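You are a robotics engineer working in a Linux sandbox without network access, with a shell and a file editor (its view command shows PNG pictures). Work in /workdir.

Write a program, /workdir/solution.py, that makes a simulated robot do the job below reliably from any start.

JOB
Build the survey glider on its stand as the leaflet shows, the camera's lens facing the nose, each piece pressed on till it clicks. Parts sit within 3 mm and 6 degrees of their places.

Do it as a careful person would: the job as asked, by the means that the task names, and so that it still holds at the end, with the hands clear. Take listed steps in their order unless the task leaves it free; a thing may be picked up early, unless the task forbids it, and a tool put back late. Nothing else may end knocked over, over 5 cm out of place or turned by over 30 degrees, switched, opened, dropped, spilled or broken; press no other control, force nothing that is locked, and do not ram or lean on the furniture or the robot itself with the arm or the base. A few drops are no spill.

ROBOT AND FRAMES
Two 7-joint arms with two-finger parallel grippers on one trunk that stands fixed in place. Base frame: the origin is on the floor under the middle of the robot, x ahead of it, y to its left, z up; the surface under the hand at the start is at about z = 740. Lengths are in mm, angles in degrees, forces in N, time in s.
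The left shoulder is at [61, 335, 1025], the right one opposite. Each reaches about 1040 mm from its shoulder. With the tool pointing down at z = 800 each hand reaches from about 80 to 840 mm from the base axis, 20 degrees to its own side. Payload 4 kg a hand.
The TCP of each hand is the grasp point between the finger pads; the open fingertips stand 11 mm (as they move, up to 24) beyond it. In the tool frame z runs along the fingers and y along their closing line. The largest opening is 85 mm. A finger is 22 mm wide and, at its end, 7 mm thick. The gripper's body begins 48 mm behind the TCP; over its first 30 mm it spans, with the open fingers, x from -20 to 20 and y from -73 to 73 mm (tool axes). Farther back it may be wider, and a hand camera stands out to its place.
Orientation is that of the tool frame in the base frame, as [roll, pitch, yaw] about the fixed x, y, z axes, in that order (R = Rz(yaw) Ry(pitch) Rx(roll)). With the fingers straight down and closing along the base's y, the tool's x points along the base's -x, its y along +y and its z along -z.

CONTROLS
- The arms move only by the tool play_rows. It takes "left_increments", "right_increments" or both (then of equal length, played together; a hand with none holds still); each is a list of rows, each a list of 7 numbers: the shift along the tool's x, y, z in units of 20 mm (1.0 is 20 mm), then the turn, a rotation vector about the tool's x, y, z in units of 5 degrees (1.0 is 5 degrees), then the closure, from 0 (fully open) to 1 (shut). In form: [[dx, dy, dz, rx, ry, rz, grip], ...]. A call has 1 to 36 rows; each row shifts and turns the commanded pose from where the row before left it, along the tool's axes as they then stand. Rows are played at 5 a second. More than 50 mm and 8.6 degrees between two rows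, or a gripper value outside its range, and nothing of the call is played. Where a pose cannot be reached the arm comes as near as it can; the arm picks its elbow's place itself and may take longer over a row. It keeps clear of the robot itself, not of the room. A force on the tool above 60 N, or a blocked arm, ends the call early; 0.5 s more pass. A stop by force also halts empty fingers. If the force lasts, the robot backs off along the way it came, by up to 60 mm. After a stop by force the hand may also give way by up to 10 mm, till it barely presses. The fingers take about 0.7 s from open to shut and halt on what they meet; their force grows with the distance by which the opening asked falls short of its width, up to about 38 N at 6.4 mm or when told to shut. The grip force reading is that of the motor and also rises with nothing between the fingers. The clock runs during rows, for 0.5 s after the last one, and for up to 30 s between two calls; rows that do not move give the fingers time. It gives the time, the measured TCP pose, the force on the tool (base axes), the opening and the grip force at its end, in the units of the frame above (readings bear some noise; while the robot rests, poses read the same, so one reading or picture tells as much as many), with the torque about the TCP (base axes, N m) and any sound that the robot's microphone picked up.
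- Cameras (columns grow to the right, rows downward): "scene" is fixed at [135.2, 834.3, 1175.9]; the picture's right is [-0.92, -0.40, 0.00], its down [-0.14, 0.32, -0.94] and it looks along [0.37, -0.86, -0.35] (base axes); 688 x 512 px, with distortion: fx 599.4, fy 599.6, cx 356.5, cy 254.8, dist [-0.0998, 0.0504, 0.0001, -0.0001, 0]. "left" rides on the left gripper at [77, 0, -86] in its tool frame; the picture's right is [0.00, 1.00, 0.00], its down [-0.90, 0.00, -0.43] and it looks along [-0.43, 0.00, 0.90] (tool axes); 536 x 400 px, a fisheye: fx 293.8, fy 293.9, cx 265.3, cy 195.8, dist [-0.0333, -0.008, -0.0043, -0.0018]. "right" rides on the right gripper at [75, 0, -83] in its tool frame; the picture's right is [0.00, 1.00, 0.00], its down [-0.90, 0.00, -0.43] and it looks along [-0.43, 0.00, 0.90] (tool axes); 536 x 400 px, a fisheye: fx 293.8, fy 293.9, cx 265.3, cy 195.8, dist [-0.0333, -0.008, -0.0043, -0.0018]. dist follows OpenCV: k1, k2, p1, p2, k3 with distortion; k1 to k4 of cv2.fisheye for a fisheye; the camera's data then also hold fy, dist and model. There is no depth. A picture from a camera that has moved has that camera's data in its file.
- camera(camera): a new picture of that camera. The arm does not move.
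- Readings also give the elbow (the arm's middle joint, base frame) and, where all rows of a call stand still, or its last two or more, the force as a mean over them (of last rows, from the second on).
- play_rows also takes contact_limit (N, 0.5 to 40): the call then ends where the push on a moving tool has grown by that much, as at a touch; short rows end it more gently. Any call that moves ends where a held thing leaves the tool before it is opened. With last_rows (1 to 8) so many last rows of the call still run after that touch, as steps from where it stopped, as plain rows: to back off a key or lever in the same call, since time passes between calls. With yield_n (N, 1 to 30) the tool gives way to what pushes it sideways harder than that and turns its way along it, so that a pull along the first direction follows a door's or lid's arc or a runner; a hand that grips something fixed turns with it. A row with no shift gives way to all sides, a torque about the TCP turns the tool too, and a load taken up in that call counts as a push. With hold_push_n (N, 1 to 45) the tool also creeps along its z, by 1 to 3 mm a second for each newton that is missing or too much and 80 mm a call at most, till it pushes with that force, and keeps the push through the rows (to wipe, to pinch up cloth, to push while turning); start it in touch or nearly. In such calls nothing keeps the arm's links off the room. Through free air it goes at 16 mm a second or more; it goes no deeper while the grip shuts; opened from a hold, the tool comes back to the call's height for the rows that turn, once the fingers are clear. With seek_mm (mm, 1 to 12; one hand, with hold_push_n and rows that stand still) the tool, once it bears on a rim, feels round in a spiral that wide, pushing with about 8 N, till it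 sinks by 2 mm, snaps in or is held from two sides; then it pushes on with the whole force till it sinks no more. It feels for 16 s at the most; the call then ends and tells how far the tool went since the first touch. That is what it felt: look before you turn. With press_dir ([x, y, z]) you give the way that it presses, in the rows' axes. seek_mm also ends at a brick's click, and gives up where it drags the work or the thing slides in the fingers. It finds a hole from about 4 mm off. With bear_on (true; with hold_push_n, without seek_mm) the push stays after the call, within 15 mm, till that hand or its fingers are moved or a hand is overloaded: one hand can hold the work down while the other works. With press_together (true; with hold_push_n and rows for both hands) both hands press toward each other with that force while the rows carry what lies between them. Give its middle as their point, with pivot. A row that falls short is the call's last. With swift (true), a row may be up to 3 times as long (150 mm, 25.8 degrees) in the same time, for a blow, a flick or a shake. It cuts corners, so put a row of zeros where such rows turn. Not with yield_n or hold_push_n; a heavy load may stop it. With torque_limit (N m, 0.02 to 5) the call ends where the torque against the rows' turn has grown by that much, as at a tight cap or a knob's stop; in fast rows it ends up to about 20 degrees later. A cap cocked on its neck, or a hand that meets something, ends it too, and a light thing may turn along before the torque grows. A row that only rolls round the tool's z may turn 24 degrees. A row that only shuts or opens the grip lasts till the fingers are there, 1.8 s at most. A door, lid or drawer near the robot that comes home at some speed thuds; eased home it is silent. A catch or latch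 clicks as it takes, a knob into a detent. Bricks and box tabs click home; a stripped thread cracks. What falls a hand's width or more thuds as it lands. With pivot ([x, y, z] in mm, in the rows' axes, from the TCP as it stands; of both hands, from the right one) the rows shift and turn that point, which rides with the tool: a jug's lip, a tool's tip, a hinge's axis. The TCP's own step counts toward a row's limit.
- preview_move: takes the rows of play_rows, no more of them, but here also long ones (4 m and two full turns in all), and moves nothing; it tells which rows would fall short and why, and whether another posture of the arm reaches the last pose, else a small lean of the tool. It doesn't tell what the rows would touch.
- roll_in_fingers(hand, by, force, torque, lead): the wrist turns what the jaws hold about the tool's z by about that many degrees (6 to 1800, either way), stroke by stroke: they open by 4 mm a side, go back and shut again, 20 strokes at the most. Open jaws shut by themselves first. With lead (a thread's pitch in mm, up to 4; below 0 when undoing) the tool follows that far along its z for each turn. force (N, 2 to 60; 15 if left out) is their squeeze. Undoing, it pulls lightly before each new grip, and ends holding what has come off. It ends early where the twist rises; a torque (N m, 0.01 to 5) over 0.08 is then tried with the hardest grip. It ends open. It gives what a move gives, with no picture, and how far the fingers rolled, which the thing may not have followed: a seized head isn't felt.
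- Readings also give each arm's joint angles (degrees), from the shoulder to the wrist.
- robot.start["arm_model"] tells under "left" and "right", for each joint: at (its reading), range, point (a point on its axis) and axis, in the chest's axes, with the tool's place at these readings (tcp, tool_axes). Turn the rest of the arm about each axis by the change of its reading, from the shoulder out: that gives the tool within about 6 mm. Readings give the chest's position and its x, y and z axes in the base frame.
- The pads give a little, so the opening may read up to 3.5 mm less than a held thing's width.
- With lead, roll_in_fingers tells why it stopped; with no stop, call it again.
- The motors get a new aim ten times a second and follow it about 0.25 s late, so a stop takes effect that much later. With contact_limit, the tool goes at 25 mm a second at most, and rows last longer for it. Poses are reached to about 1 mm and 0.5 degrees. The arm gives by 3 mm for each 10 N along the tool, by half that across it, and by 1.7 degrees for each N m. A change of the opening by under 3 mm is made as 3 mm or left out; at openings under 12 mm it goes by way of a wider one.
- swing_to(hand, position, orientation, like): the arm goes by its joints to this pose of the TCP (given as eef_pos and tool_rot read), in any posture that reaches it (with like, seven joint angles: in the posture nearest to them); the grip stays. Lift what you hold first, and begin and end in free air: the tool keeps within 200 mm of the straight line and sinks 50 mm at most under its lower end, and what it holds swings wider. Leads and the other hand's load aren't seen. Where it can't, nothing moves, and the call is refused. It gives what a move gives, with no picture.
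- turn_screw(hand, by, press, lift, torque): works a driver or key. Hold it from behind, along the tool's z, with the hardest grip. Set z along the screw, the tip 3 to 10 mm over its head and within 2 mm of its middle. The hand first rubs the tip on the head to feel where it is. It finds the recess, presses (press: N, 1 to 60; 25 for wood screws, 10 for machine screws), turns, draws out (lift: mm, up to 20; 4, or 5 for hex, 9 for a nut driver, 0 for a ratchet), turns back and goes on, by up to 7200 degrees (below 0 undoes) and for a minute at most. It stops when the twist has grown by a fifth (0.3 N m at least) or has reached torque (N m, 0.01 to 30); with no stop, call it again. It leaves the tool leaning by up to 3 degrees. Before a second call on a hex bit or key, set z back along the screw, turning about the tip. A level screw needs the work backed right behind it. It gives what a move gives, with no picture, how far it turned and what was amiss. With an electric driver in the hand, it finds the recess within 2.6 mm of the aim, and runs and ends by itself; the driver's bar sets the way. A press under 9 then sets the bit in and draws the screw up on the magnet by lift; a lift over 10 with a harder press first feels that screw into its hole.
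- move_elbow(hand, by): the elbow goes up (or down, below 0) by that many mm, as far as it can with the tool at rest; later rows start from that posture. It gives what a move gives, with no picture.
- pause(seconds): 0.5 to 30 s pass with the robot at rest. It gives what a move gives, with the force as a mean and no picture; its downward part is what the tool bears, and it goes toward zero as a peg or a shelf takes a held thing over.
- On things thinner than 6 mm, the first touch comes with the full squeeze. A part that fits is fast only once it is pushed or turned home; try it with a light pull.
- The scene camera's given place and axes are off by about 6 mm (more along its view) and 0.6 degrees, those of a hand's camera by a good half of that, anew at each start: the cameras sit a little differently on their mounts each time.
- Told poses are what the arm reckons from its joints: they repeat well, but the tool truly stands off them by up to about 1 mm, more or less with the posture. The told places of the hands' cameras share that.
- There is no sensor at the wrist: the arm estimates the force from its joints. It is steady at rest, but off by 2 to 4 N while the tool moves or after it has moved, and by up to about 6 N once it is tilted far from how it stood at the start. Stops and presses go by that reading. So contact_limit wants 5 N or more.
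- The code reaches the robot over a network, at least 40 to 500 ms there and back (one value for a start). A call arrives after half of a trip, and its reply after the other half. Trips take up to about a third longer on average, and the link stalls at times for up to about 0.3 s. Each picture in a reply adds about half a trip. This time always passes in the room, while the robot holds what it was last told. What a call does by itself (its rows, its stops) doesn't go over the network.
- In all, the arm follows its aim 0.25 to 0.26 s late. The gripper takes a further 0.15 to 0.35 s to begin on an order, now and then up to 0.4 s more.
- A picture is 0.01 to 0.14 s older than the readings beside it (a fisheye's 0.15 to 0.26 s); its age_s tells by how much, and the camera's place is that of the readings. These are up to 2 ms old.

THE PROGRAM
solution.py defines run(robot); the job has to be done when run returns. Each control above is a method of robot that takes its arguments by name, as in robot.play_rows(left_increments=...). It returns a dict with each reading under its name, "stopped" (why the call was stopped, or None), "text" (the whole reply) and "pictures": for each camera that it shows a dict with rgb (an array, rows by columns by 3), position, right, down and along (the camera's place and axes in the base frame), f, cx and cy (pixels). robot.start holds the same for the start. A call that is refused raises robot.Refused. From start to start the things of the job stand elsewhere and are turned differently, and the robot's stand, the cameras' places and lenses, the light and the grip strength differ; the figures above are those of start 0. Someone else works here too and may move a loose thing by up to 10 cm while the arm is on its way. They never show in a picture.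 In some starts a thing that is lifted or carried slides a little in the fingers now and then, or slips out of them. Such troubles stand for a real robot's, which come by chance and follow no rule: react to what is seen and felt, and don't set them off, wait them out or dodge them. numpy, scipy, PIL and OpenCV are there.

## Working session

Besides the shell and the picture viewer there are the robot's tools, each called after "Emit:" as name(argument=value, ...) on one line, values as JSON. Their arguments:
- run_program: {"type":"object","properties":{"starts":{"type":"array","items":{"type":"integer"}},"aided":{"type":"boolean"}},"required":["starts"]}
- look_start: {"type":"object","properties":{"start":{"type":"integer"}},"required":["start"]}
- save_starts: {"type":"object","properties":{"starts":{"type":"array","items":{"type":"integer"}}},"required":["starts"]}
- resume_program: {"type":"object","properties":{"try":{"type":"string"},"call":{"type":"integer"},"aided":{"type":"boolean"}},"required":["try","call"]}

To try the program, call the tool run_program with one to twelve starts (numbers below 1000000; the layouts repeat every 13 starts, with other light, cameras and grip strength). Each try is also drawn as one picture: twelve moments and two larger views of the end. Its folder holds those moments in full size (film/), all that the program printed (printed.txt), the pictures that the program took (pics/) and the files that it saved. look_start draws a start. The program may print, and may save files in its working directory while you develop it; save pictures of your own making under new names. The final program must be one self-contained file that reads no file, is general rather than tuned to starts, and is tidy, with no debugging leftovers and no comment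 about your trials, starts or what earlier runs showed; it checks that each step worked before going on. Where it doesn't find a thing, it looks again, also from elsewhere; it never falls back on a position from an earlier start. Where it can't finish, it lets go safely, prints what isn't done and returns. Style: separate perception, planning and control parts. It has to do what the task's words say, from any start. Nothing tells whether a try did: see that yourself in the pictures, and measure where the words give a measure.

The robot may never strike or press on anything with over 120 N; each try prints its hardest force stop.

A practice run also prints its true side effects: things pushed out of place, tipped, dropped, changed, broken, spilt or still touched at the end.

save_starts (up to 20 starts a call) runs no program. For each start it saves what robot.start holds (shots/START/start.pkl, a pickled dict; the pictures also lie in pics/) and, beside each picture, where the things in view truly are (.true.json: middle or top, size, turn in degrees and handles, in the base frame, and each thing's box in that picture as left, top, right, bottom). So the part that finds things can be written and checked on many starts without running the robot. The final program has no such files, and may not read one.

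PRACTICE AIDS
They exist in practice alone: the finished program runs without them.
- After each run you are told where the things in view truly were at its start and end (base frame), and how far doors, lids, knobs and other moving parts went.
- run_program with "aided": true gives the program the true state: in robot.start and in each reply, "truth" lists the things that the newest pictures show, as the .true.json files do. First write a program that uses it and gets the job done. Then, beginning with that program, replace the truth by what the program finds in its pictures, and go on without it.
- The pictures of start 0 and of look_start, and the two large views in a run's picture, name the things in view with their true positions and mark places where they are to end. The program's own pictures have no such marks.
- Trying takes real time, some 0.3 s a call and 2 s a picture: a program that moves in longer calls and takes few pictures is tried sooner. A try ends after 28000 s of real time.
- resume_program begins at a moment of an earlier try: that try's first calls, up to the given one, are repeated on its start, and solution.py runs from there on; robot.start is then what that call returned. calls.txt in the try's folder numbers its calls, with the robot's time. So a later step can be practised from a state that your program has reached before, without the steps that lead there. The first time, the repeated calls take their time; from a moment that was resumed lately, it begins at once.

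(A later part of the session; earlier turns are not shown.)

```bash
cd /workdir; cat runs/016*/log.txt | cut -c1-190 | grep -v "state" | head -110
```

```text
 677.8 == red-tipped wing cpu 0
 677.8  put_down
 684.4    move right [553.2, -120.1, 773.3] off [2.2 0.2] dj 12 [11.0, 51.0, -20.0, 85.0, 21.0, 49.0, 51.0] stopped in row 5 (right hand): the force on the tool changed by as much as was ask
 687.7  take right red-tipped wing [553.5, -114.1, 748.3] (0, 5, 11.5)X lean0 c0.1 open55 
 690.3    move left [306.8, -11.7, 992.8] off [0.4 0.1] dj 123 [-105.0, -21.0, -147.0, 94.0, -12.0, 69.0, 141.0]  []
 693.8    move left [480.0, 370.0, 1060.0] off [0.9 0.2] dj 105 [-148.0, -24.0, -119.0, 84.0, -21.0, 84.0, 119.0]  []
 699.4    swing left True
 700.9   track#1 red-tipped wing 0.83/0.83 d[-1.1, -4.2, -2.7] a1
 702.9   track#3 red-tipped wing 0.70/0.66 d[0.4, 4.6, 1.8] a2
 704.8   track#5 red-tipped wing 0.64/0.62 d[0.3, -0.5, 1.0] a1
 709.6   closed right 38.4 for 38.6
 711.4   held#6 r [0.64] n1 [-0.0, 0.1, -0.1] [-0.0, 0.2, 0.1] 
 711.4  seat right [427.6, -8.4, 819.0]
 722.2    elbow {'hand': 'left', 'by': 54.19139262940598} [-4.9, 66.0, -30.9, 61.2, -16.2, 93.1, 77.5] 
 724.0   held#8 rl [0.62, 0.61] n11 [0.7, 0.1, -1.2] [1.2, 0.7, -0.3]  G0.66 d[-0.4, -0.3, 0.1] @[30.0, -1.2, 68.8] tilt1.6 yaw0.3
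 727.0   held#10 rl [0.61, 0.62] n11 [0.2, 0.3, -0.6] [0.0, 0.3, 0.2]  G0.65 d[0.2, 0.0, 0.1] @[29.0, -0.2, 59.4] tilt0.4 yaw-0.3
 749.1    PRESS 35.0 3 moved [  0.6   2.  -31.7] F [-10.1, -10.3, 11.8] w 38.4 ['the right tool went since the first touch: [0.1, 1.4, 0.2]'] 
 750.0    note right [427.6, -12.2, 853.1] F [-9.7, -10.5, 11.8] w 38.4 [] 
 750.0   held#12 rl [0.52, 0.76] n11 [1.6, 0.4, -3.3] [-2.6, 2.7, 1.1]  G0.61 d[0.3, 0.8, 0.1] @[28.1, -3.2, 24.9] tilt3.3 yaw-1.9
 753.2    move right [427.4, -15.0, 855.3] off [3.8 1.2] dj 15 [29.0, 40.0, -22.0, 90.0, 19.0, 57.0, 33.0]  []
 756.6    PRESS None None moved [-0.1 -0.1 -2. ] F [-3.0, -1.9, 2.4] w 38.4 ['heard: snap'] the force on the tool changed by as much as was asked
 760.5    move right [429.5, -9.1, 900.3] off [3.7 0.3] dj 14 [28.0, 38.0, -24.0, 84.0, 17.0, 66.0, 35.0]  []
 760.5   seated#14 0.72 0.66 [-0.1, -0.7, 0.8] [0.8, -2.3, -0.1]
 760.5 == wing clamp cpu 9
 760.5  take left wing clamp [371.8, 345.7, 748.9] (0, 0, 4)Y lean0 c0.2 open35 
 764.7    move right [480.0, -370.0, 1060.0] off [2.3 0.1] dj 36 [-21.0, 17.0, -21.0, 85.0, 6.0, 79.0, 90.0]  []
 769.1   track#15 wing clamp 0.96/0.96 d[-1.0, -0.1, -2.4] a2 | fin 0.98/0.98 d[1.1, -2.8, 0.8] a1
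 771.5   track#17 wing clamp 0.77/0.66 d[-0.2, 0.4, -0.7] a5 | fin 0.97/0.97 d[-0.7, -0.4, 1.6] a2
 773.3   track#19 wing clamp 0.78/0.87 d[-0.3, 0.4, -1.1] a2 | fin 0.94/0.91 d[-0.0, -0.1, 0.6] a1
 777.9   closed left 18.4 for 18.6
 779.4   held#20 l [0.75] n1 [-0.5, 0.2, -1.1] [0.7, -0.9, 1.2] 
 779.4  seat left [427.9, -8.1, 838.6]
 791.8   held#22 lr [0.8, 0.73] n11 [1.2, -0.1, -0.5] [0.5, -2.9, -0.8]  G0.82 d[-0.9, -2.0, -1.1] @[30.5, -2.7, 78.9] tilt2.8 yaw-178.8
 794.6   held#24 lr [0.88, 0.7] n11 [0.1, 0.1, -0.1] [-0.2, -0.9, 0.1]  G0.81 d[0.5, 0.2, 0.3] @[30.7, -0.7, 68.2] tilt1.0 yaw179.7
 806.9    PRESS 35.0 3 moved [ -0.4   0.9 -24.8] F [-0.2, -0.2, 0.6] w 18.4 ['the left tool went since the first touch: [-0.6, 1.1, -1.0]', 'heard: snap'] it sank and bears again, or is held
 811.0   seated#26 0.71 0.81 [0.4, 0.2, -0.8] [-0.2, -0.7, -0.2]
 811.0 == tailplane cpu 12
 821.5  search ['tailplane']
 826.1   found tailplane [454.6, -298.7, 747.6] [0.01 0.01 1.  ]
 826.1  take right tailplane [454.6, -298.7, 747.6] (0, 0, 8.5)Y lean0 c0.4 open35 
 830.3   track#27 tailplane 0.73/0.73 d[1.9, 1.3, 2.1] a1
 832.8   track#29 tailplane 0.69/0.67 d[0.1, 0.1, -0.4] a0
 837.4   closed right 18.4 for 18.6
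 839.1   held#30 r [0.73] n1 [-0.3, 0.2, -0.1] [-0.2, -0.5, 0.2] 
 839.1  seat right [527.1, -11.2, 817.3]
 850.3   held#32 rl [0.88, 0.54] n11 [-1.3, -0.0, 5.7] [2.5, 0.7, 0.5]  G0.73 d[0.4, 1.6, 0.8] @[-71.1, 2.4, 71.2] tilt3.0 yaw-0.8
 853.3   held#34 rl [0.88, 0.58] n11 [-0.1, -0.0, 0.0] [-0.2, 0.4, -0.0]  G0.75 d[-0.1, -0.0, -0.1] @[-69.8, -0.3, 69.1] tilt0.3 yaw0.1
 876.3    PRESS 35.0 3 moved [  0.4   1.4 -43.6] F [2.0, 0.3, 7.8] w 18.4 ['the right tool went since the first touch: [0.1, 0.8, -0.9]'] 
 877.3   held#36 rl [0.81, 0.7] n11 [0.7, -0.0, -0.1] [-0.8, -2.0, -0.3]  G0.70 d[-0.0, 0.1, -0.4] @[-70.5, -0.4, 20.2] tilt2.1 yaw-0.6
 882.5    PRESS None None moved [ 0.7 -0.3 -4. ] F [3.6, 0.4, 0.9] w 18.4 ['heard: snap'] the force on the tool changed by as much as was asked
 885.9   seated#38 0.8 0.75 [-0.5, -0.0, -1.2] [-0.7, -2.0, -0.5]
 885.9 == fin cpu 16
 885.9  take left fin [463.5, 342.5, 758.2] (0, -6.5, 7)X lean0 c3.4 open55 
 898.4   track#39 fin 0.98/0.98 d[1.8, 1.0, -0.7] a3 | camera pod 0.74/0.74 d[1.0, -2.5, -0.1] a1 | canopy 0.78/0.78 d[-0.8, -2.0, -0.1] a1
 900.3   track#41 fin 0.95/0.94 d[0.2, 0.0, -0.3] a1 | camera pod 0.74/0.80 d[1.9, -1.1, 1.5] a1 | canopy 0.63/0.44 d[-0.4, -1.7, 0.4] a2
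 905.1   closed left 38.4 for 38.6
 906.7   held#42 l [0.74] n1 [0.1, 0.3, 0.3] [0.3, -0.0, 0.5] 
 906.7  hand_over [404.6, 248.0, 868.2] (0, 0, 5)Y lean0 c1.0
 914.6   held#44 rl [0.87, 0.82] n1 [0.5, -0.7, -1.2] [0.2, 1.5, -0.9] 
 921.4   closed right 18.4 for 18.6
 924.9   held#46 rl [0.82, 0.79] n1 [0.4, 0.1, 1.2] [0.7, -0.4, 0.8] 
 924.9  seat right [527.6, -10.2, 838.1]
 934.6   held#48 rl [0.72, 0.92] n11 [1.4, -0.0, -0.6] [0.0, 0.2, -0.5]  G0.65 d[1.2, 1.6, 1.2] @[-70.8, 0.8, 78.0] tilt0.8 yaw0.7
 937.5   held#50 rl [0.66, 0.86] n11 [0.1, -0.1, -0.1] [-0.1, -0.0, 0.5]  G0.64 d[-0.2, 0.0, 0.0] @[-70.9, -0.7, 68.9] tilt0.1 yaw-0.6
 949.9    PRESS 35.0 3 moved [ -1.4  -1.2 -25.2] F [1.8, 0.6, 2.0] w 18.4 ['the right tool went since the first touch: [-0.7, -0.7, -1.1]', 'heard: snap'] it sank and bears again, or is held
 954.3   seated#52 0.73 0.66 [0.1, 0.6, -2.6] [0.1, 0.2, 0.1]
 961.4   closed right 18.4 for 18.6
 965.5    PRESS None None moved [ 1.6  0.1 -5.4] F [-0.1, -0.9, 2.6] w 18.8 [] the force on the tool changed by as much as was asked
 969.3   seated#54 0.73 0.66 [0.2, 0.8, -2.3] [-0.3, 0.4, 0.6]
 969.3 == canopy cpu 23
 969.3  take left canopy [355.3, 221.1, 757.5] (0, -7, 7)X lean0 c3.2 open55 
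 978.1    swing right True
 986.3   track#55 canopy 0.95/0.95 d[0.9, 0.1, -0.1] a1
 988.2   track#57 canopy 0.89/0.87 d[-0.5, 0.2, 0.6] a1 | camera pod 0.90/0.89 d[2.1, -0.3, 0.6] a1
 993.6   closed left 40.4 for 39.2
 995.4   held#58 l [0.67] n1 [-0.8, 0.3, -0.4] [-1.4, 0.9, 2.3] 
 995.4  hand_over [402.4, 237.1, 836.0] (0, 0, 3)Y lean0 c0.6
1007.9    move right [387.8, 206.5, 893.6] off [3.3 0.4] dj 2 [32.0, 41.0, -40.0, 96.0, 55.0, 27.0, 54.0]  []
1007.9   held#60 rl [0.81, 0.36] n11 [6.1, 0.5, -3.5] [-0.3, -4.2, -0.5] 
1010.4    move right [393.7, 213.6, 893.1] off [2.5 0.4] dj 9 [30.0, 45.0, -45.0, 90.0, 50.0, 35.0, 62.0]  []
1010.4   held#62 rl [0.78, 0.36] n11 [-0.5, -0.2, 0.8] [-0.4, -4.0, -0.3] 
1012.8   held#64 rl [0.74, 0.35] n11 [-0.5, -0.1, 0.6] [-0.2, -1.9, 0.1] 
1018.5   closed right 23.6 for 23.2
1022.0   held#66 rl [0.78, 0.5] n11 [2.4, -0.5, -1.9] [-0.7, -0.3, 0.2] 
1022.0  seat right [379.0, -7.8, 819.0]
1028.1   held#68 rl [0.66, 0.51] n11 [0.2, 0.2, 0.2] [-0.6, 4.6, -0.9]  G0.71 d[-1.8, -1.6, 0.6] @[79.7, -1.9, 58.1] tilt4.7 yaw-179.4
1031.2   held#70 rl [0.63, 0.61] n11 [0.0, 0.0, -0.1] [-0.3, 0.7, -0.4]  G0.72 d[0.6, -0.0, -0.3] @[80.5, -0.1, 50.0] tilt0.8 yaw-179.4
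1046.4    PRESS 35.0 3 moved [  0.   -0.4 -26.6] F [1.7, 1.5, -0.2] w 23.2 ['the right tool went since the first touch: [-0.3, -0.4, -1.5]', 'heard: snap'] it sank and bears again, or is hel
1050.8   seated#72 0.74 0.71 [-0.1, -0.3, -1.1] [0.3, 0.3, -1.6]
1050.8 == camera pod cpu 30
1050.8  take left camera pod [462.4, 242.9, 747.5] (0, 0, 5)Y lean0 c0.2 open42 
1058.6   track#73 camera pod 0.87/0.87 d[-0.7, -1.2, -0.3] a1
1061.0   track#75 camera pod 0.87/0.88 d[0.6, 0.2, 0.9] a1
1066.1   closed left 26.0 for 25.8
1067.6   held#76 l [0.78] n1 [0.3, 0.4, -0.1] [0.9, 1.9, -1.3] 
1067.6  seat left [477.4, -10.0, 819.2]
1082.4   held#78 lr [0.8, 0.74] n11 [-0.4, -0.2, 3.2] [-0.5, -0.5, 0.6]  G0.77 d[-0.1, -0.5, -2.5] @[-20.7, -0.2, 56.8] tilt0.7 yaw-0.2
1085.4   held#80 lr [0.74, 0.74] n11 [-0.0, -0.1, -0.0] [-0.3, -0.4, 0.2]  G0.78 d[0.0, -0.2, 0.0] @[-19.8, -0.3, 48.2] tilt0.4 yaw-0.4
1097.7    PRESS 35.0 3 moved [  0.7   0.5 -23.6] F [-1.2, 0.2, 2.4] w 26.0 ['the left tool went since the first touch: [0.0, 0.7, -1.1]', 'heard: snap'] it sank and bears again, or is held f
1102.1   seated#82 0.89 0.76 [-0.1, -0.3, 0.5] [0.3, 0.2, -0.5]
1111.2 end cpu 33
```

```bash
cd /workdir; wc -l src/*.py; ls dev; ls | head -50
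```

```text
   187 src/a_geometry.py
   264 src/b_models.py
   221 src/c2_search.py
    67 src/c3_measure.py
   277 src/c_vision.py
   110 src/d_arms.py
   398 src/e_plan.py
   142 src/f_control.py
   451 src/g_job.py
  2117 total
ba.py
ba_show.py
base.py
build.py
cal1.py
cal2.py
cal3.py
cam.py
colstat.py
crops.py
dbg1.py
dbg2.py
det1.py
det2.py
elb.py
exp9.py
fb.py
grip1.py
hooks.py
lay.py
ov.py
plan1.py
pm.py
replay.py
sheet.py
st.py
sub.py
tools.py
dev
pics
runs
shots
solution.py
src
start0
v
```

```bash
cd /workdir; cat src/g_job.py
```

```text
# ======================================================================================================
# The job
# ======================================================================================================

SURVEY_STATIONS = [(560, 340), (450, 220), (570, 100), (440, -10)]


class GiveUp(Exception):
    """The job can't be finished."""


class Mover:
    """Takes the hands through the scene."""

    def __init__(self, robot):
        self.rig = Rig(robot)
        self.eyes, self.scene = Eyes(self.rig), Scene(self.rig)

    def holds(self, hand):
        return bool(self.scene.hold) and self.scene.hold.hand == hand

    def go(self, hand, goal, step=40.0, **options):
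        """One straight move, which has to arrive, and with the held piece."""
        arrived = self.rig.move(hand, goal, step, **options)
        if self.scene.hold and self.rig.opening(self.scene.hold.hand) < 1.5:
            raise Slip("the fingers are empty")
        if not arrived:
            raise Mishap(f"the {hand} hand did not get where it should")

    def travel(self, hand, goal, opening=None):
        """Goes to a pose by a clear way, and brings empty fingers to an opening."""
        rig, widest = self.rig, max(self.rig.opening(hand), opening or 0)
        rig.lift_elbow(hand)
        legs = plan_route(self.scene, hand, goal, widest)
        for which in (other(hand), hand):
            if legs is None and not self.parked(which) and (which == hand or not self.holds(which)):
                self.park(which)
                legs = plan_route(self.scene, hand, goal, widest)
        if legs is None:
            raise Mishap(f"there is no clear way for the {hand} hand")
        for leg, long_way in legs:
            if opening and gap(gripper(widest), rig.tool(hand), self.scene.obstacles() + self.scene.hand(other(hand))) > 8:
                rig.order_opening(hand, opening)
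            self.go(hand, leg, long_way=long_way)
            rig.lift_elbow(hand)
        if opening and abs(rig.opening(hand) - opening) > 4:
            rig.set_opening(hand, opening)

    def parked(self, hand):
        return apart(self.rig.tool(hand), home(hand))[0] < 15

    def park(self, hand):
        """Takes a hand home, and its arm back to the easy posture."""
        rig = self.rig
        if not self.parked(hand):
            rig.lift_elbow(hand)
            for leg, long_way in plan_route(self.scene, hand, home(hand), rig.opening(hand)) or ():
                if not rig.move(hand, leg, long_way=long_way):
                    break
                rig.lift_elbow(hand)
            self.rise(hand, 1030)
        if not self.parked(hand) or np.abs(rig.joints(hand) - posture(hand, home(hand)).joints).max() > 45:
            rig.swing(hand, home(hand))
        if not self.parked(hand):
            raise Mishap(f"the {hand} hand can't get home")

    def rise(self, hand, height):
        tool = self.rig.tool(hand)
        if tool[2, 3] < height - 5:
            self.rig.move(hand, shift(Z * (height - tool[2, 3])) @ tool)


class Finder(Mover):
    """Finds out where things are, and keeps track of them."""

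    def __init__(self, robot):
        super().__init__(robot)
        self.false_finds, self.last_sighting, self.searched = [], np.zeros(3), False

    def lose(self, piece, last_place):
        piece.place, self.last_sighting, self.searched = None, last_place[:3, 3], False

    def survey(self):
        """Brings the hands home, calibrates the cameras and finds the board, the leaflet and the kit."""
        rig, eyes, scene = self.rig, self.eyes, self.scene
        views = {hand: [eyes.view(hand, rig.reading["pictures"][hand])] for hand in SIDE}
        for hand in SIDE:
            self.rise(hand, 1070)
        for hand in ("right", "left", "right"):
            if not self.parked(hand) and not rig.swing(hand, home(hand)):
                rig.move(hand, home(hand))
        for aside in (0, 70):
            for hand in SIDE:
                for x, y in SURVEY_STATIONS:
                    rig.move(hand, pose(home(hand)[:3, :3], (x - aside, (y + aside) * SIDE[hand], 1040 + aside / 2)))
                    views[hand].append(eyes.view(hand))
                rig.move(hand, home(hand))
            scene.board = eyes.calibrate(views)
            if scene.board is not None:
                scene.leaflet = find_leaflet(views["left"] + views["right"], scene.board)
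                return self.identify(views["left"] + views["right"], 0.42)
        raise GiveUp("the board is nowhere to be seen")

    def identify(self, views, least_support):
        """Looks for the stand and the pieces, where these are missing, in some views."""
        scene = self.scene
        if scene.base is None:
            for _, stand_body in discover([STAND], views, scene.things(), scene.board):
                bodies = [glider_body(scene.built, stand_body.place @ twin) for twin in STAND.twins]
                for body in bodies:
                    fit([body], best_views(views, body.shape, body.place), scene.surroundings())
                best = max(bodies, key=lambda body: body.evidence)
                scene.base = best.place if best.support > least_support - 0.1 else None
        for _, group in itertools.groupby(scene.missing(), lambda piece: piece.kind.colour):
            group = list(group)
            for kind, body in discover([piece.kind for piece in group], views, scene.things() + self.false_finds, scene.board):
                if body.support > least_support:
                    next(piece for piece in group if piece.kind is kind and piece.place is None).place = body.place

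    def search(self):
        """Looks for what is missing from more and more places, first near where it was last seen."""
        scene, views, self.searched = self.scene, [], True
        for height, spots in ((260, ((50, 310), (-40, 190), (50, 70), (-40, -40))),
                              (190, ((-70, 330), (70, 210), (-70, 90), (70, -30), (-30, -190)))):
            stations = [(hand, pose(home(hand)[:3, :3], np.minimum(apply(scene.board, (x, y * SIDE[hand], height)), (620, 999, 1040))))
                        for hand in SIDE for x, y in spots]
            stations.sort(key=lambda station: np.linalg.norm(apply(station[1], (-60, 0, height)) - self.last_sighting))
            for index, (hand, tool) in enumerate(stations):
                if scene.base is not None and not scene.missing():
                    return
                self.park(other(hand))
                if not self.holds(hand) and plan_route(scene, hand, tool, FULL_OPENING):
                    self.travel(hand, tool, FULL_OPENING)
                    views.append(self.eyes.view(hand))
                if index == len(stations) - 1:
                    self.identify(views, 0.42)
                elif len(views) > 1:
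                    self.identify(views[-3:], 0.62)

    def track(self, target, views):
        """Measures a lying piece and its neighbours again. Raises a Mishap if one of them is no longer there."""
        scene, expected = self.scene, target.place
        near = [piece for piece in scene.loose if piece.place is not None
                and gap(piece.kind.shape, piece.place, [(target.kind.shape, expected)], 60) < 60]
        for piece in sorted(near, key=lambda piece: piece is not target):
            body = remeasure(piece.kind, piece.place, views, scene.things(but=[piece]))
            support = min(body.support, support_in(body, views[-1]) + 0.1)
            if support > (0.52 if piece is target else 0.8) and body.seen > 60:
                piece.place = body.place
            elif piece is target or support < 0.25 and body.seen > 150:
                self.lose(piece, piece.place)
                self.identify(views[-1:], 0.55)
                if piece.place is None:
                    self.false_finds += [(piece.kind.shape, expected)] * (piece is target)
                    raise Mishap(f"the {piece.kind.name} is no longer where it was seen")

    def sight_glider(self, views, in_the_way):
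        """Measures the glider in a view from each hand, and with it how far the second arm disagrees with the first."""
        scene = self.scene
        glider = glider_body(scene.built, scene.base)
        fit([glider], views, scene.surroundings() + [in_the_way], (12, 6, 3, 2), [(views[1:], OTHER_ARM_SLACK)])
        scene.base = glider.place if glider.support > 0.25 else None
        if scene.base is None:
            raise Mishap("the stand is no longer where it was seen")

    def sight_held(self, *hands, with_glider=False):
        """Measures the held piece, and the glider if asked, with these hands' cameras.

        Gives the piece's pose as the first of these hands has to take it, since the arms don't quite agree.
        """
        scene, hold, views = self.scene, self.scene.hold, [self.eyes.view(hand) for hand in hands]
        kind, own = hold.piece.kind, views[hands.index(hold.hand)]
        if with_glider:
            self.sight_glider(views, (kind.shape, own.tool @ hold.inside))
        body, inside = held_body(kind, hold.inside, own, views, scene.things(), [] if with_glider else views[1:])
        backwards = kind is LONG_PIN and not (hold.passed or with_glider) and is_reversed(body, scene.things())
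        if body.support > 0.35 or backwards:
            hold.inside = end_over_end(kind, inside) if backwards else inside
        if backwards or body.support <= 0.35 and len(views) > 1:
            hold.grip = replace(hold.grip, use=SHIFTING)
            raise Mishap(f"the {kind.name} doesn't sit in the fingers as it should")
        return body.place

    def sight_seated(self, step, seat, hand):
        """The pose in the beam's frame of a piece that has been let go on its seat, or None if it isn't there."""
        scene, views = self.scene, [self.eyes.view(hand), self.eyes.view(other(hand))]
        self.sight_glider(views, (step.kind.shape, scene.base @ seat))
        body = seated_body(step, scene.base @ seat, views, scene.things())
        return inverse(scene.base) @ body.place if body.support > 0.4 else None


@dataclass
class Placing:
    """A piece that has been brought to its seat, and is not yet known to sit there."""
    hold: Hold
    seat: np.ndarray
    clicked: bool = False


class Builder(Finder):
    """Builds the glider."""

    def __init__(self, robot):
        super().__init__(robot)
        self.moved_aside, self.placing = [], None

    def build(self):
        self.survey()
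        while self.scene.to_do:
            self.carry_out(self.scene.to_do[0])

    def carry_out(self, step):
        """Does whatever brings a step nearer, in the scene as it is, till its piece is seated."""
        scene, mishaps = self.scene, 0
        for _ in range(40):
            try:
                self.advance(step)
            except Mishap as mishap:
                print(f"{step.name}: {mishap}")
                mishaps += 1
                self.recover(mishap)
            if step not in scene.to_do:
                return print(f"{step.name}: done")
            if mishaps > 9:
                break
        raise GiveUp(f"{step.name}: too many tries")

    def advance(self, step):
        scene, hold, planner = self.scene, self.scene.hold, StepPlanner(self.scene, step)
        if scene.base is None:
            self.search()
        if scene.base is None:
            raise GiveUp("the stand is nowhere to be seen")
        if not hold:
            return self.confirm(step) if self.placing else self.fetch(step)
        self.placing = None
        use = hold.grip.use if hold.piece.kind is step.kind else SHIFTING
        if use == PRESSING and (seating := planner.seating(hold.hand, hold.inside, hold.grip.width)):
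            return self.seat(step, seating.seat)
        near = self.rig.tool(hold.hand)[:3, 3]
        if use != SHIFTING and (meeting := planner.meeting(hold.hand, hold.inside, hold.grip.width, near)):
            return self.hand_over(meeting)
        return self.put_down()

    def recover(self, mishap):
        scene = self.scene
        if scene.hold and isinstance(mishap, Slip):
            self.lose(scene.hold.piece, self.rig.tool(scene.hold.hand))
            scene.hold = None
        for hand in SIDE:
            if not self.holds(hand):
                with contextlib.suppress(Mishap):
                    self.park(hand)

    def fetch(self, step):
        """Picks up a piece for a step, or first moves aside one that is or would be in the way."""
        scene, planner = self.scene, StepPlanner(self.scene, step)
        needed = all(piece.place is None for piece in scene.loose if piece.kind is step.kind)
        if scene.missing() and (needed or not self.searched):
            self.search()
        lying = [piece for piece in scene.loose if piece.place is not None]
        wanted = [piece for piece in lying if piece.kind is step.kind]
        if not wanted:
            raise GiveUp(f"the {step.kind.name} is nowhere to be seen")
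        movable = [piece for piece in lying if piece not in self.moved_aside]
        aside = overshadowed(scene, step, [piece for piece in movable if piece not in wanted])
        plan = None if aside else planner.pick(wanted)
        if not aside and (not plan or plan.cost > NUDGING_COST):
            aside = blocking(scene, wanted, movable)
        if aside:
            self.take(plan_pick(scene, [aside]))
            if scene.hold:
                self.moved_aside.append(aside)
                self.put_down()
        elif plan:
            self.take(plan, planner.sequel)
        else:
            for piece in wanted:
                self.lose(piece, piece.place)
            raise Mishap(f"the fingers can't get at the {step.kind.name}")

    def take(self, plan, sequel=None):
        """Looks at a lying piece from near by, grips it and lifts it; or leaves it, if it lies worse than thought."""
        scene, rig, hand, piece = self.scene, self.rig, plan.hand, plan.piece
        whole_cost, own_cost, views = plan.cost, approach(scene, hand, piece, plan.grasp).cost, []
        self.park(other(hand))
        self.travel(hand, lookout(scene, hand, plan), FULL_OPENING)
        for _ in range(3):
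            views = views[-1:] + [self.eyes.view(hand)]
            self.track(piece, views)
            plan = approach(scene, hand, piece, plan.grasp)
            if not plan or plan.cost > own_cost + 1:
                if not (plan := plan_pick(scene, [piece], [hand], whole_cost + 4, sequel)):
                    return
                own_cost = approach(scene, hand, piece, plan.grasp).cost
            if len(views) > 1 and on_line(rig.tool(hand), plan.tool) and abs(rig.opening(hand) - plan.opening) < 4:
                break
            self.travel(hand, backed_off(plan.tool, plan.opening, scene.things()), plan.opening)
        self.close_on(hand, piece.kind, plan.tool, plan.grasp.grip.width)
        scene.hold = Hold(hand, piece, gripped(plan.grasp, inverse(rig.tool(hand)) @ piece.place), plan.grasp.grip)
        piece.place, self.false_finds = None, []
        self.go(hand, shift(Z * 30) @ rig.tool(hand), 15)
        self.sight_held(hand)

    def close_on(self, hand, kind, tool, width):
        """Goes in gently and grips. Backs out again if the fingers meet something, or don't find that width."""
        rig, start, opening = self.rig, self.rig.tool(hand), self.rig.opening(hand)
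        if rig.move(hand, tool, 12, contact_limit=10):
            rig.set_opening(hand, 0)
            if max(width - 5, 2) < rig.opening(hand) < width + 4:
                return
            rig.set_opening(hand, opening)
        rig.move(hand, start, 15)
        raise Mishap(f"the fingers did not get hold of the {kind.name}")

    def let_go(self, hand, width, things):
        """Opens the fingers a little, and draws them back till they are clear of these things."""
        self.rig.set_opening(hand, width + 11)
        self.go(hand, backed_off(self.rig.tool(hand), width + 11, things), 20)

    def hand_over(self, meeting):
        """Holds the piece out, and has the other hand take it."""
        scene, rig, hold, grasp = self.scene, self.rig, self.scene.hold, meeting.grasp
        giver, taker, kind, opening = hold.hand, other(hold.hand), hold.piece.kind, grasp.grip.width + 14
        self.travel(giver, meeting.place @ inverse(hold.inside))
        place = rig.tool(giver) @ hold.inside
        for _ in range(3):
            self.travel(taker, backed_off(place @ grasp.tool, opening, scene.hand(giver)), opening)
            place = self.sight_held(taker, giver)
            if on_line(rig.tool(taker), place @ grasp.tool):
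                break
        if min(gap(gripper(o), grasp.tool, [(gripper(hold.grip.width), inverse(hold.inside))])
               for o in (grasp.grip.width, opening)) < 1:
            raise Mishap(f"the {kind.name} has shifted in the fingers")
        self.close_on(taker, kind, place @ grasp.tool, grasp.grip.width)
        scene.hold = Hold(taker, hold.piece, gripped(grasp, inverse(rig.tool(taker)) @ place), grasp.grip, True)
        self.let_go(giver, hold.grip.width, scene.hand(taker))
        self.sight_held(taker, giver)

    def put_down(self):
        """Lays the held piece on a free spot of the board."""
        scene, rig, hold = self.scene, self.rig, self.scene.hold
        place = plan_put_down(scene)
        if place is None:
            raise GiveUp(f"there is no room to put the {hold.piece.kind.name} down")
        tool = place @ inverse(hold.inside)
        tool = shift(Z * max(0, -gap(gripper(hold.grip.width), tool, [(GROUND, scene.board)]))) @ tool
        self.travel(hold.hand, shift(Z * 20) @ tool)
        rig.move(hold.hand, shift(-Z) @ tool, 6, contact_limit=6)
        hold.piece.place, scene.hold = place, None
        self.let_go(hold.hand, hold.grip.width, scene.things())

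    def seat(self, step, seat):
        """Brings the held piece to its seat, presses it on and lets go."""
        scene, rig, hold = self.scene, self.rig, self.scene.hold
        self.travel(hold.hand, self.over(seat, step.stroke + 18))
        self.placing = Placing(hold, seat)
        self.watch(other(hold.hand), apply(scene.base @ seat, Z * (step.stroke + 5)))
        self.placing.clicked = self.insert(step, seat)
        scene.hold = None
        self.let_go(hold.hand, hold.grip.width, scene.things() + [(step.kind.shape, rig.tool(hold.hand) @ hold.inside)])

    def confirm(self, step):
        """Makes sure that a piece which has been let go sits where it should; if need be, presses it again."""
        scene, rig, placing = self.scene, self.rig, self.placing
        hand, width, seat = placing.hold.hand, placing.hold.grip.width, placing.seat
        grasp = nearest_grasp(placing.hold).tool
        if self.parked(hand):
            self.travel(hand, shift(Z * (step.stroke + 50)) @ scene.base @ seat @ grasp, width + 11)
            self.watch(other(hand), apply(scene.base @ seat, Z * 20))
        for presses in range(4):
            place = self.sight_seated(step, seat, hand)
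            if place is None or np.linalg.norm((place - seat)[:2, 3]) > 6 or apart(place, seat)[1] > 20:
                self.placing = None
                self.lose(placing.hold.piece, scene.base @ seat)
                raise Mishap(f"the {step.kind.name} is not on its seat")
            distance, twist = apart(place, seat)
            if distance < 2.5 and twist < 5 and (placing.clicked or presses > 1):
                self.placing = None
                return scene.mark_done(step, placing.hold.piece, seat)
            if presses < 3:
                self.close_on(hand, step.kind, scene.base @ pose(seat[:3, :3], place[:3, 3]) @ grasp, width)
                placing.clicked |= rig.push_down(hand, max(place[2, 3] - seat[2, 3], 0))
                self.let_go(hand, width, scene.things() + [(step.kind.shape, scene.base @ place)])
        raise Mishap(f"the {step.kind.name} does not go home")

    def over(self, seat, height):
        """The tool's pose that has the held piece at a height over its seat."""
        return self.scene.base @ shift(Z * height) @ seat @ inverse(self.scene.hold.inside)

    def watch(self, hand, point):
        """Brings the free hand to where its camera sees a point from the side."""
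        other_eye = apply(self.rig.tool(other(hand)), self.eyes.mount[other(hand)][:3, 3])
        for tool in itertools.islice(viewpoints(self.scene, hand, self.eyes.mount[hand], point, other_eye), 6):
            if plan_route(self.scene, hand, tool, FULL_OPENING):
                return self.travel(hand, tool, FULL_OPENING)
        return self.park(hand)

    def insert(self, step, seat):
        """Lines the held piece up and presses, till it has gone on. Tells whether it clicked."""
        rig, hand = self.rig, self.scene.hold.hand
        for seek in (3, 5, 7):
            for height in (9, 4):
                self.height_over(seat)
                self.go(hand, self.over(shift(Y * step.aside) @ seat, step.stroke + height), 6)
            if rig.feel_in(hand, seek):
                return True
            if (height := self.height_over(seat)) < step.stroke - 5:
                return self.push_home(step, seat, height)
            self.go(hand, shift(Z * 16) @ rig.tool(hand), 8)
        raise Mishap(f"the {step.kind.name} does not go on")

    def push_home(self, step, seat, height):
        """Eases a piece that has stuck on its way, sets it straight and pushes again. Tells whether it clicked."""
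        hand = self.scene.hold.hand
        for aside in (2 * step.aside, 3 * step.aside):
            if height > 3:
                self.rig.move(hand, self.over(shift(Y * aside) @ seat, height + 2), 4)
            if self.rig.push_down(hand, height + 2):
                return True
            if (height := self.height_over(seat)) < 3:
                break
        return False

    def height_over(self, seat):
        """Measures the held piece and the glider with both cameras; gives the piece's height over its seat."""
        hand = self.scene.hold.hand
        place = self.sight_held(hand, other(hand), with_glider=True)
        return (inverse(self.scene.base) @ place - seat)[2, 3]

    def withdraw(self):
        """Puts down what is still held, and takes the hands clear."""
        if self.scene.hold and self.scene.base is not None:
            with contextlib.suppress(Mishap, GiveUp):
                self.put_down()
        for hand in SIDE if self.scene.leaflet is not None else ():
            with contextlib.suppress(Mishap):
                self.park(hand)


def run(robot):
    builder = Builder(robot)
    try:
        builder.build()
    except GiveUp as reason:
        print(f"Stopping: {reason}.")
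    builder.withdraw()
    left = [step.name for step in builder.scene.to_do]
    print("Not done: " + ", ".join(left) + "." if left else "The glider is built.")
```

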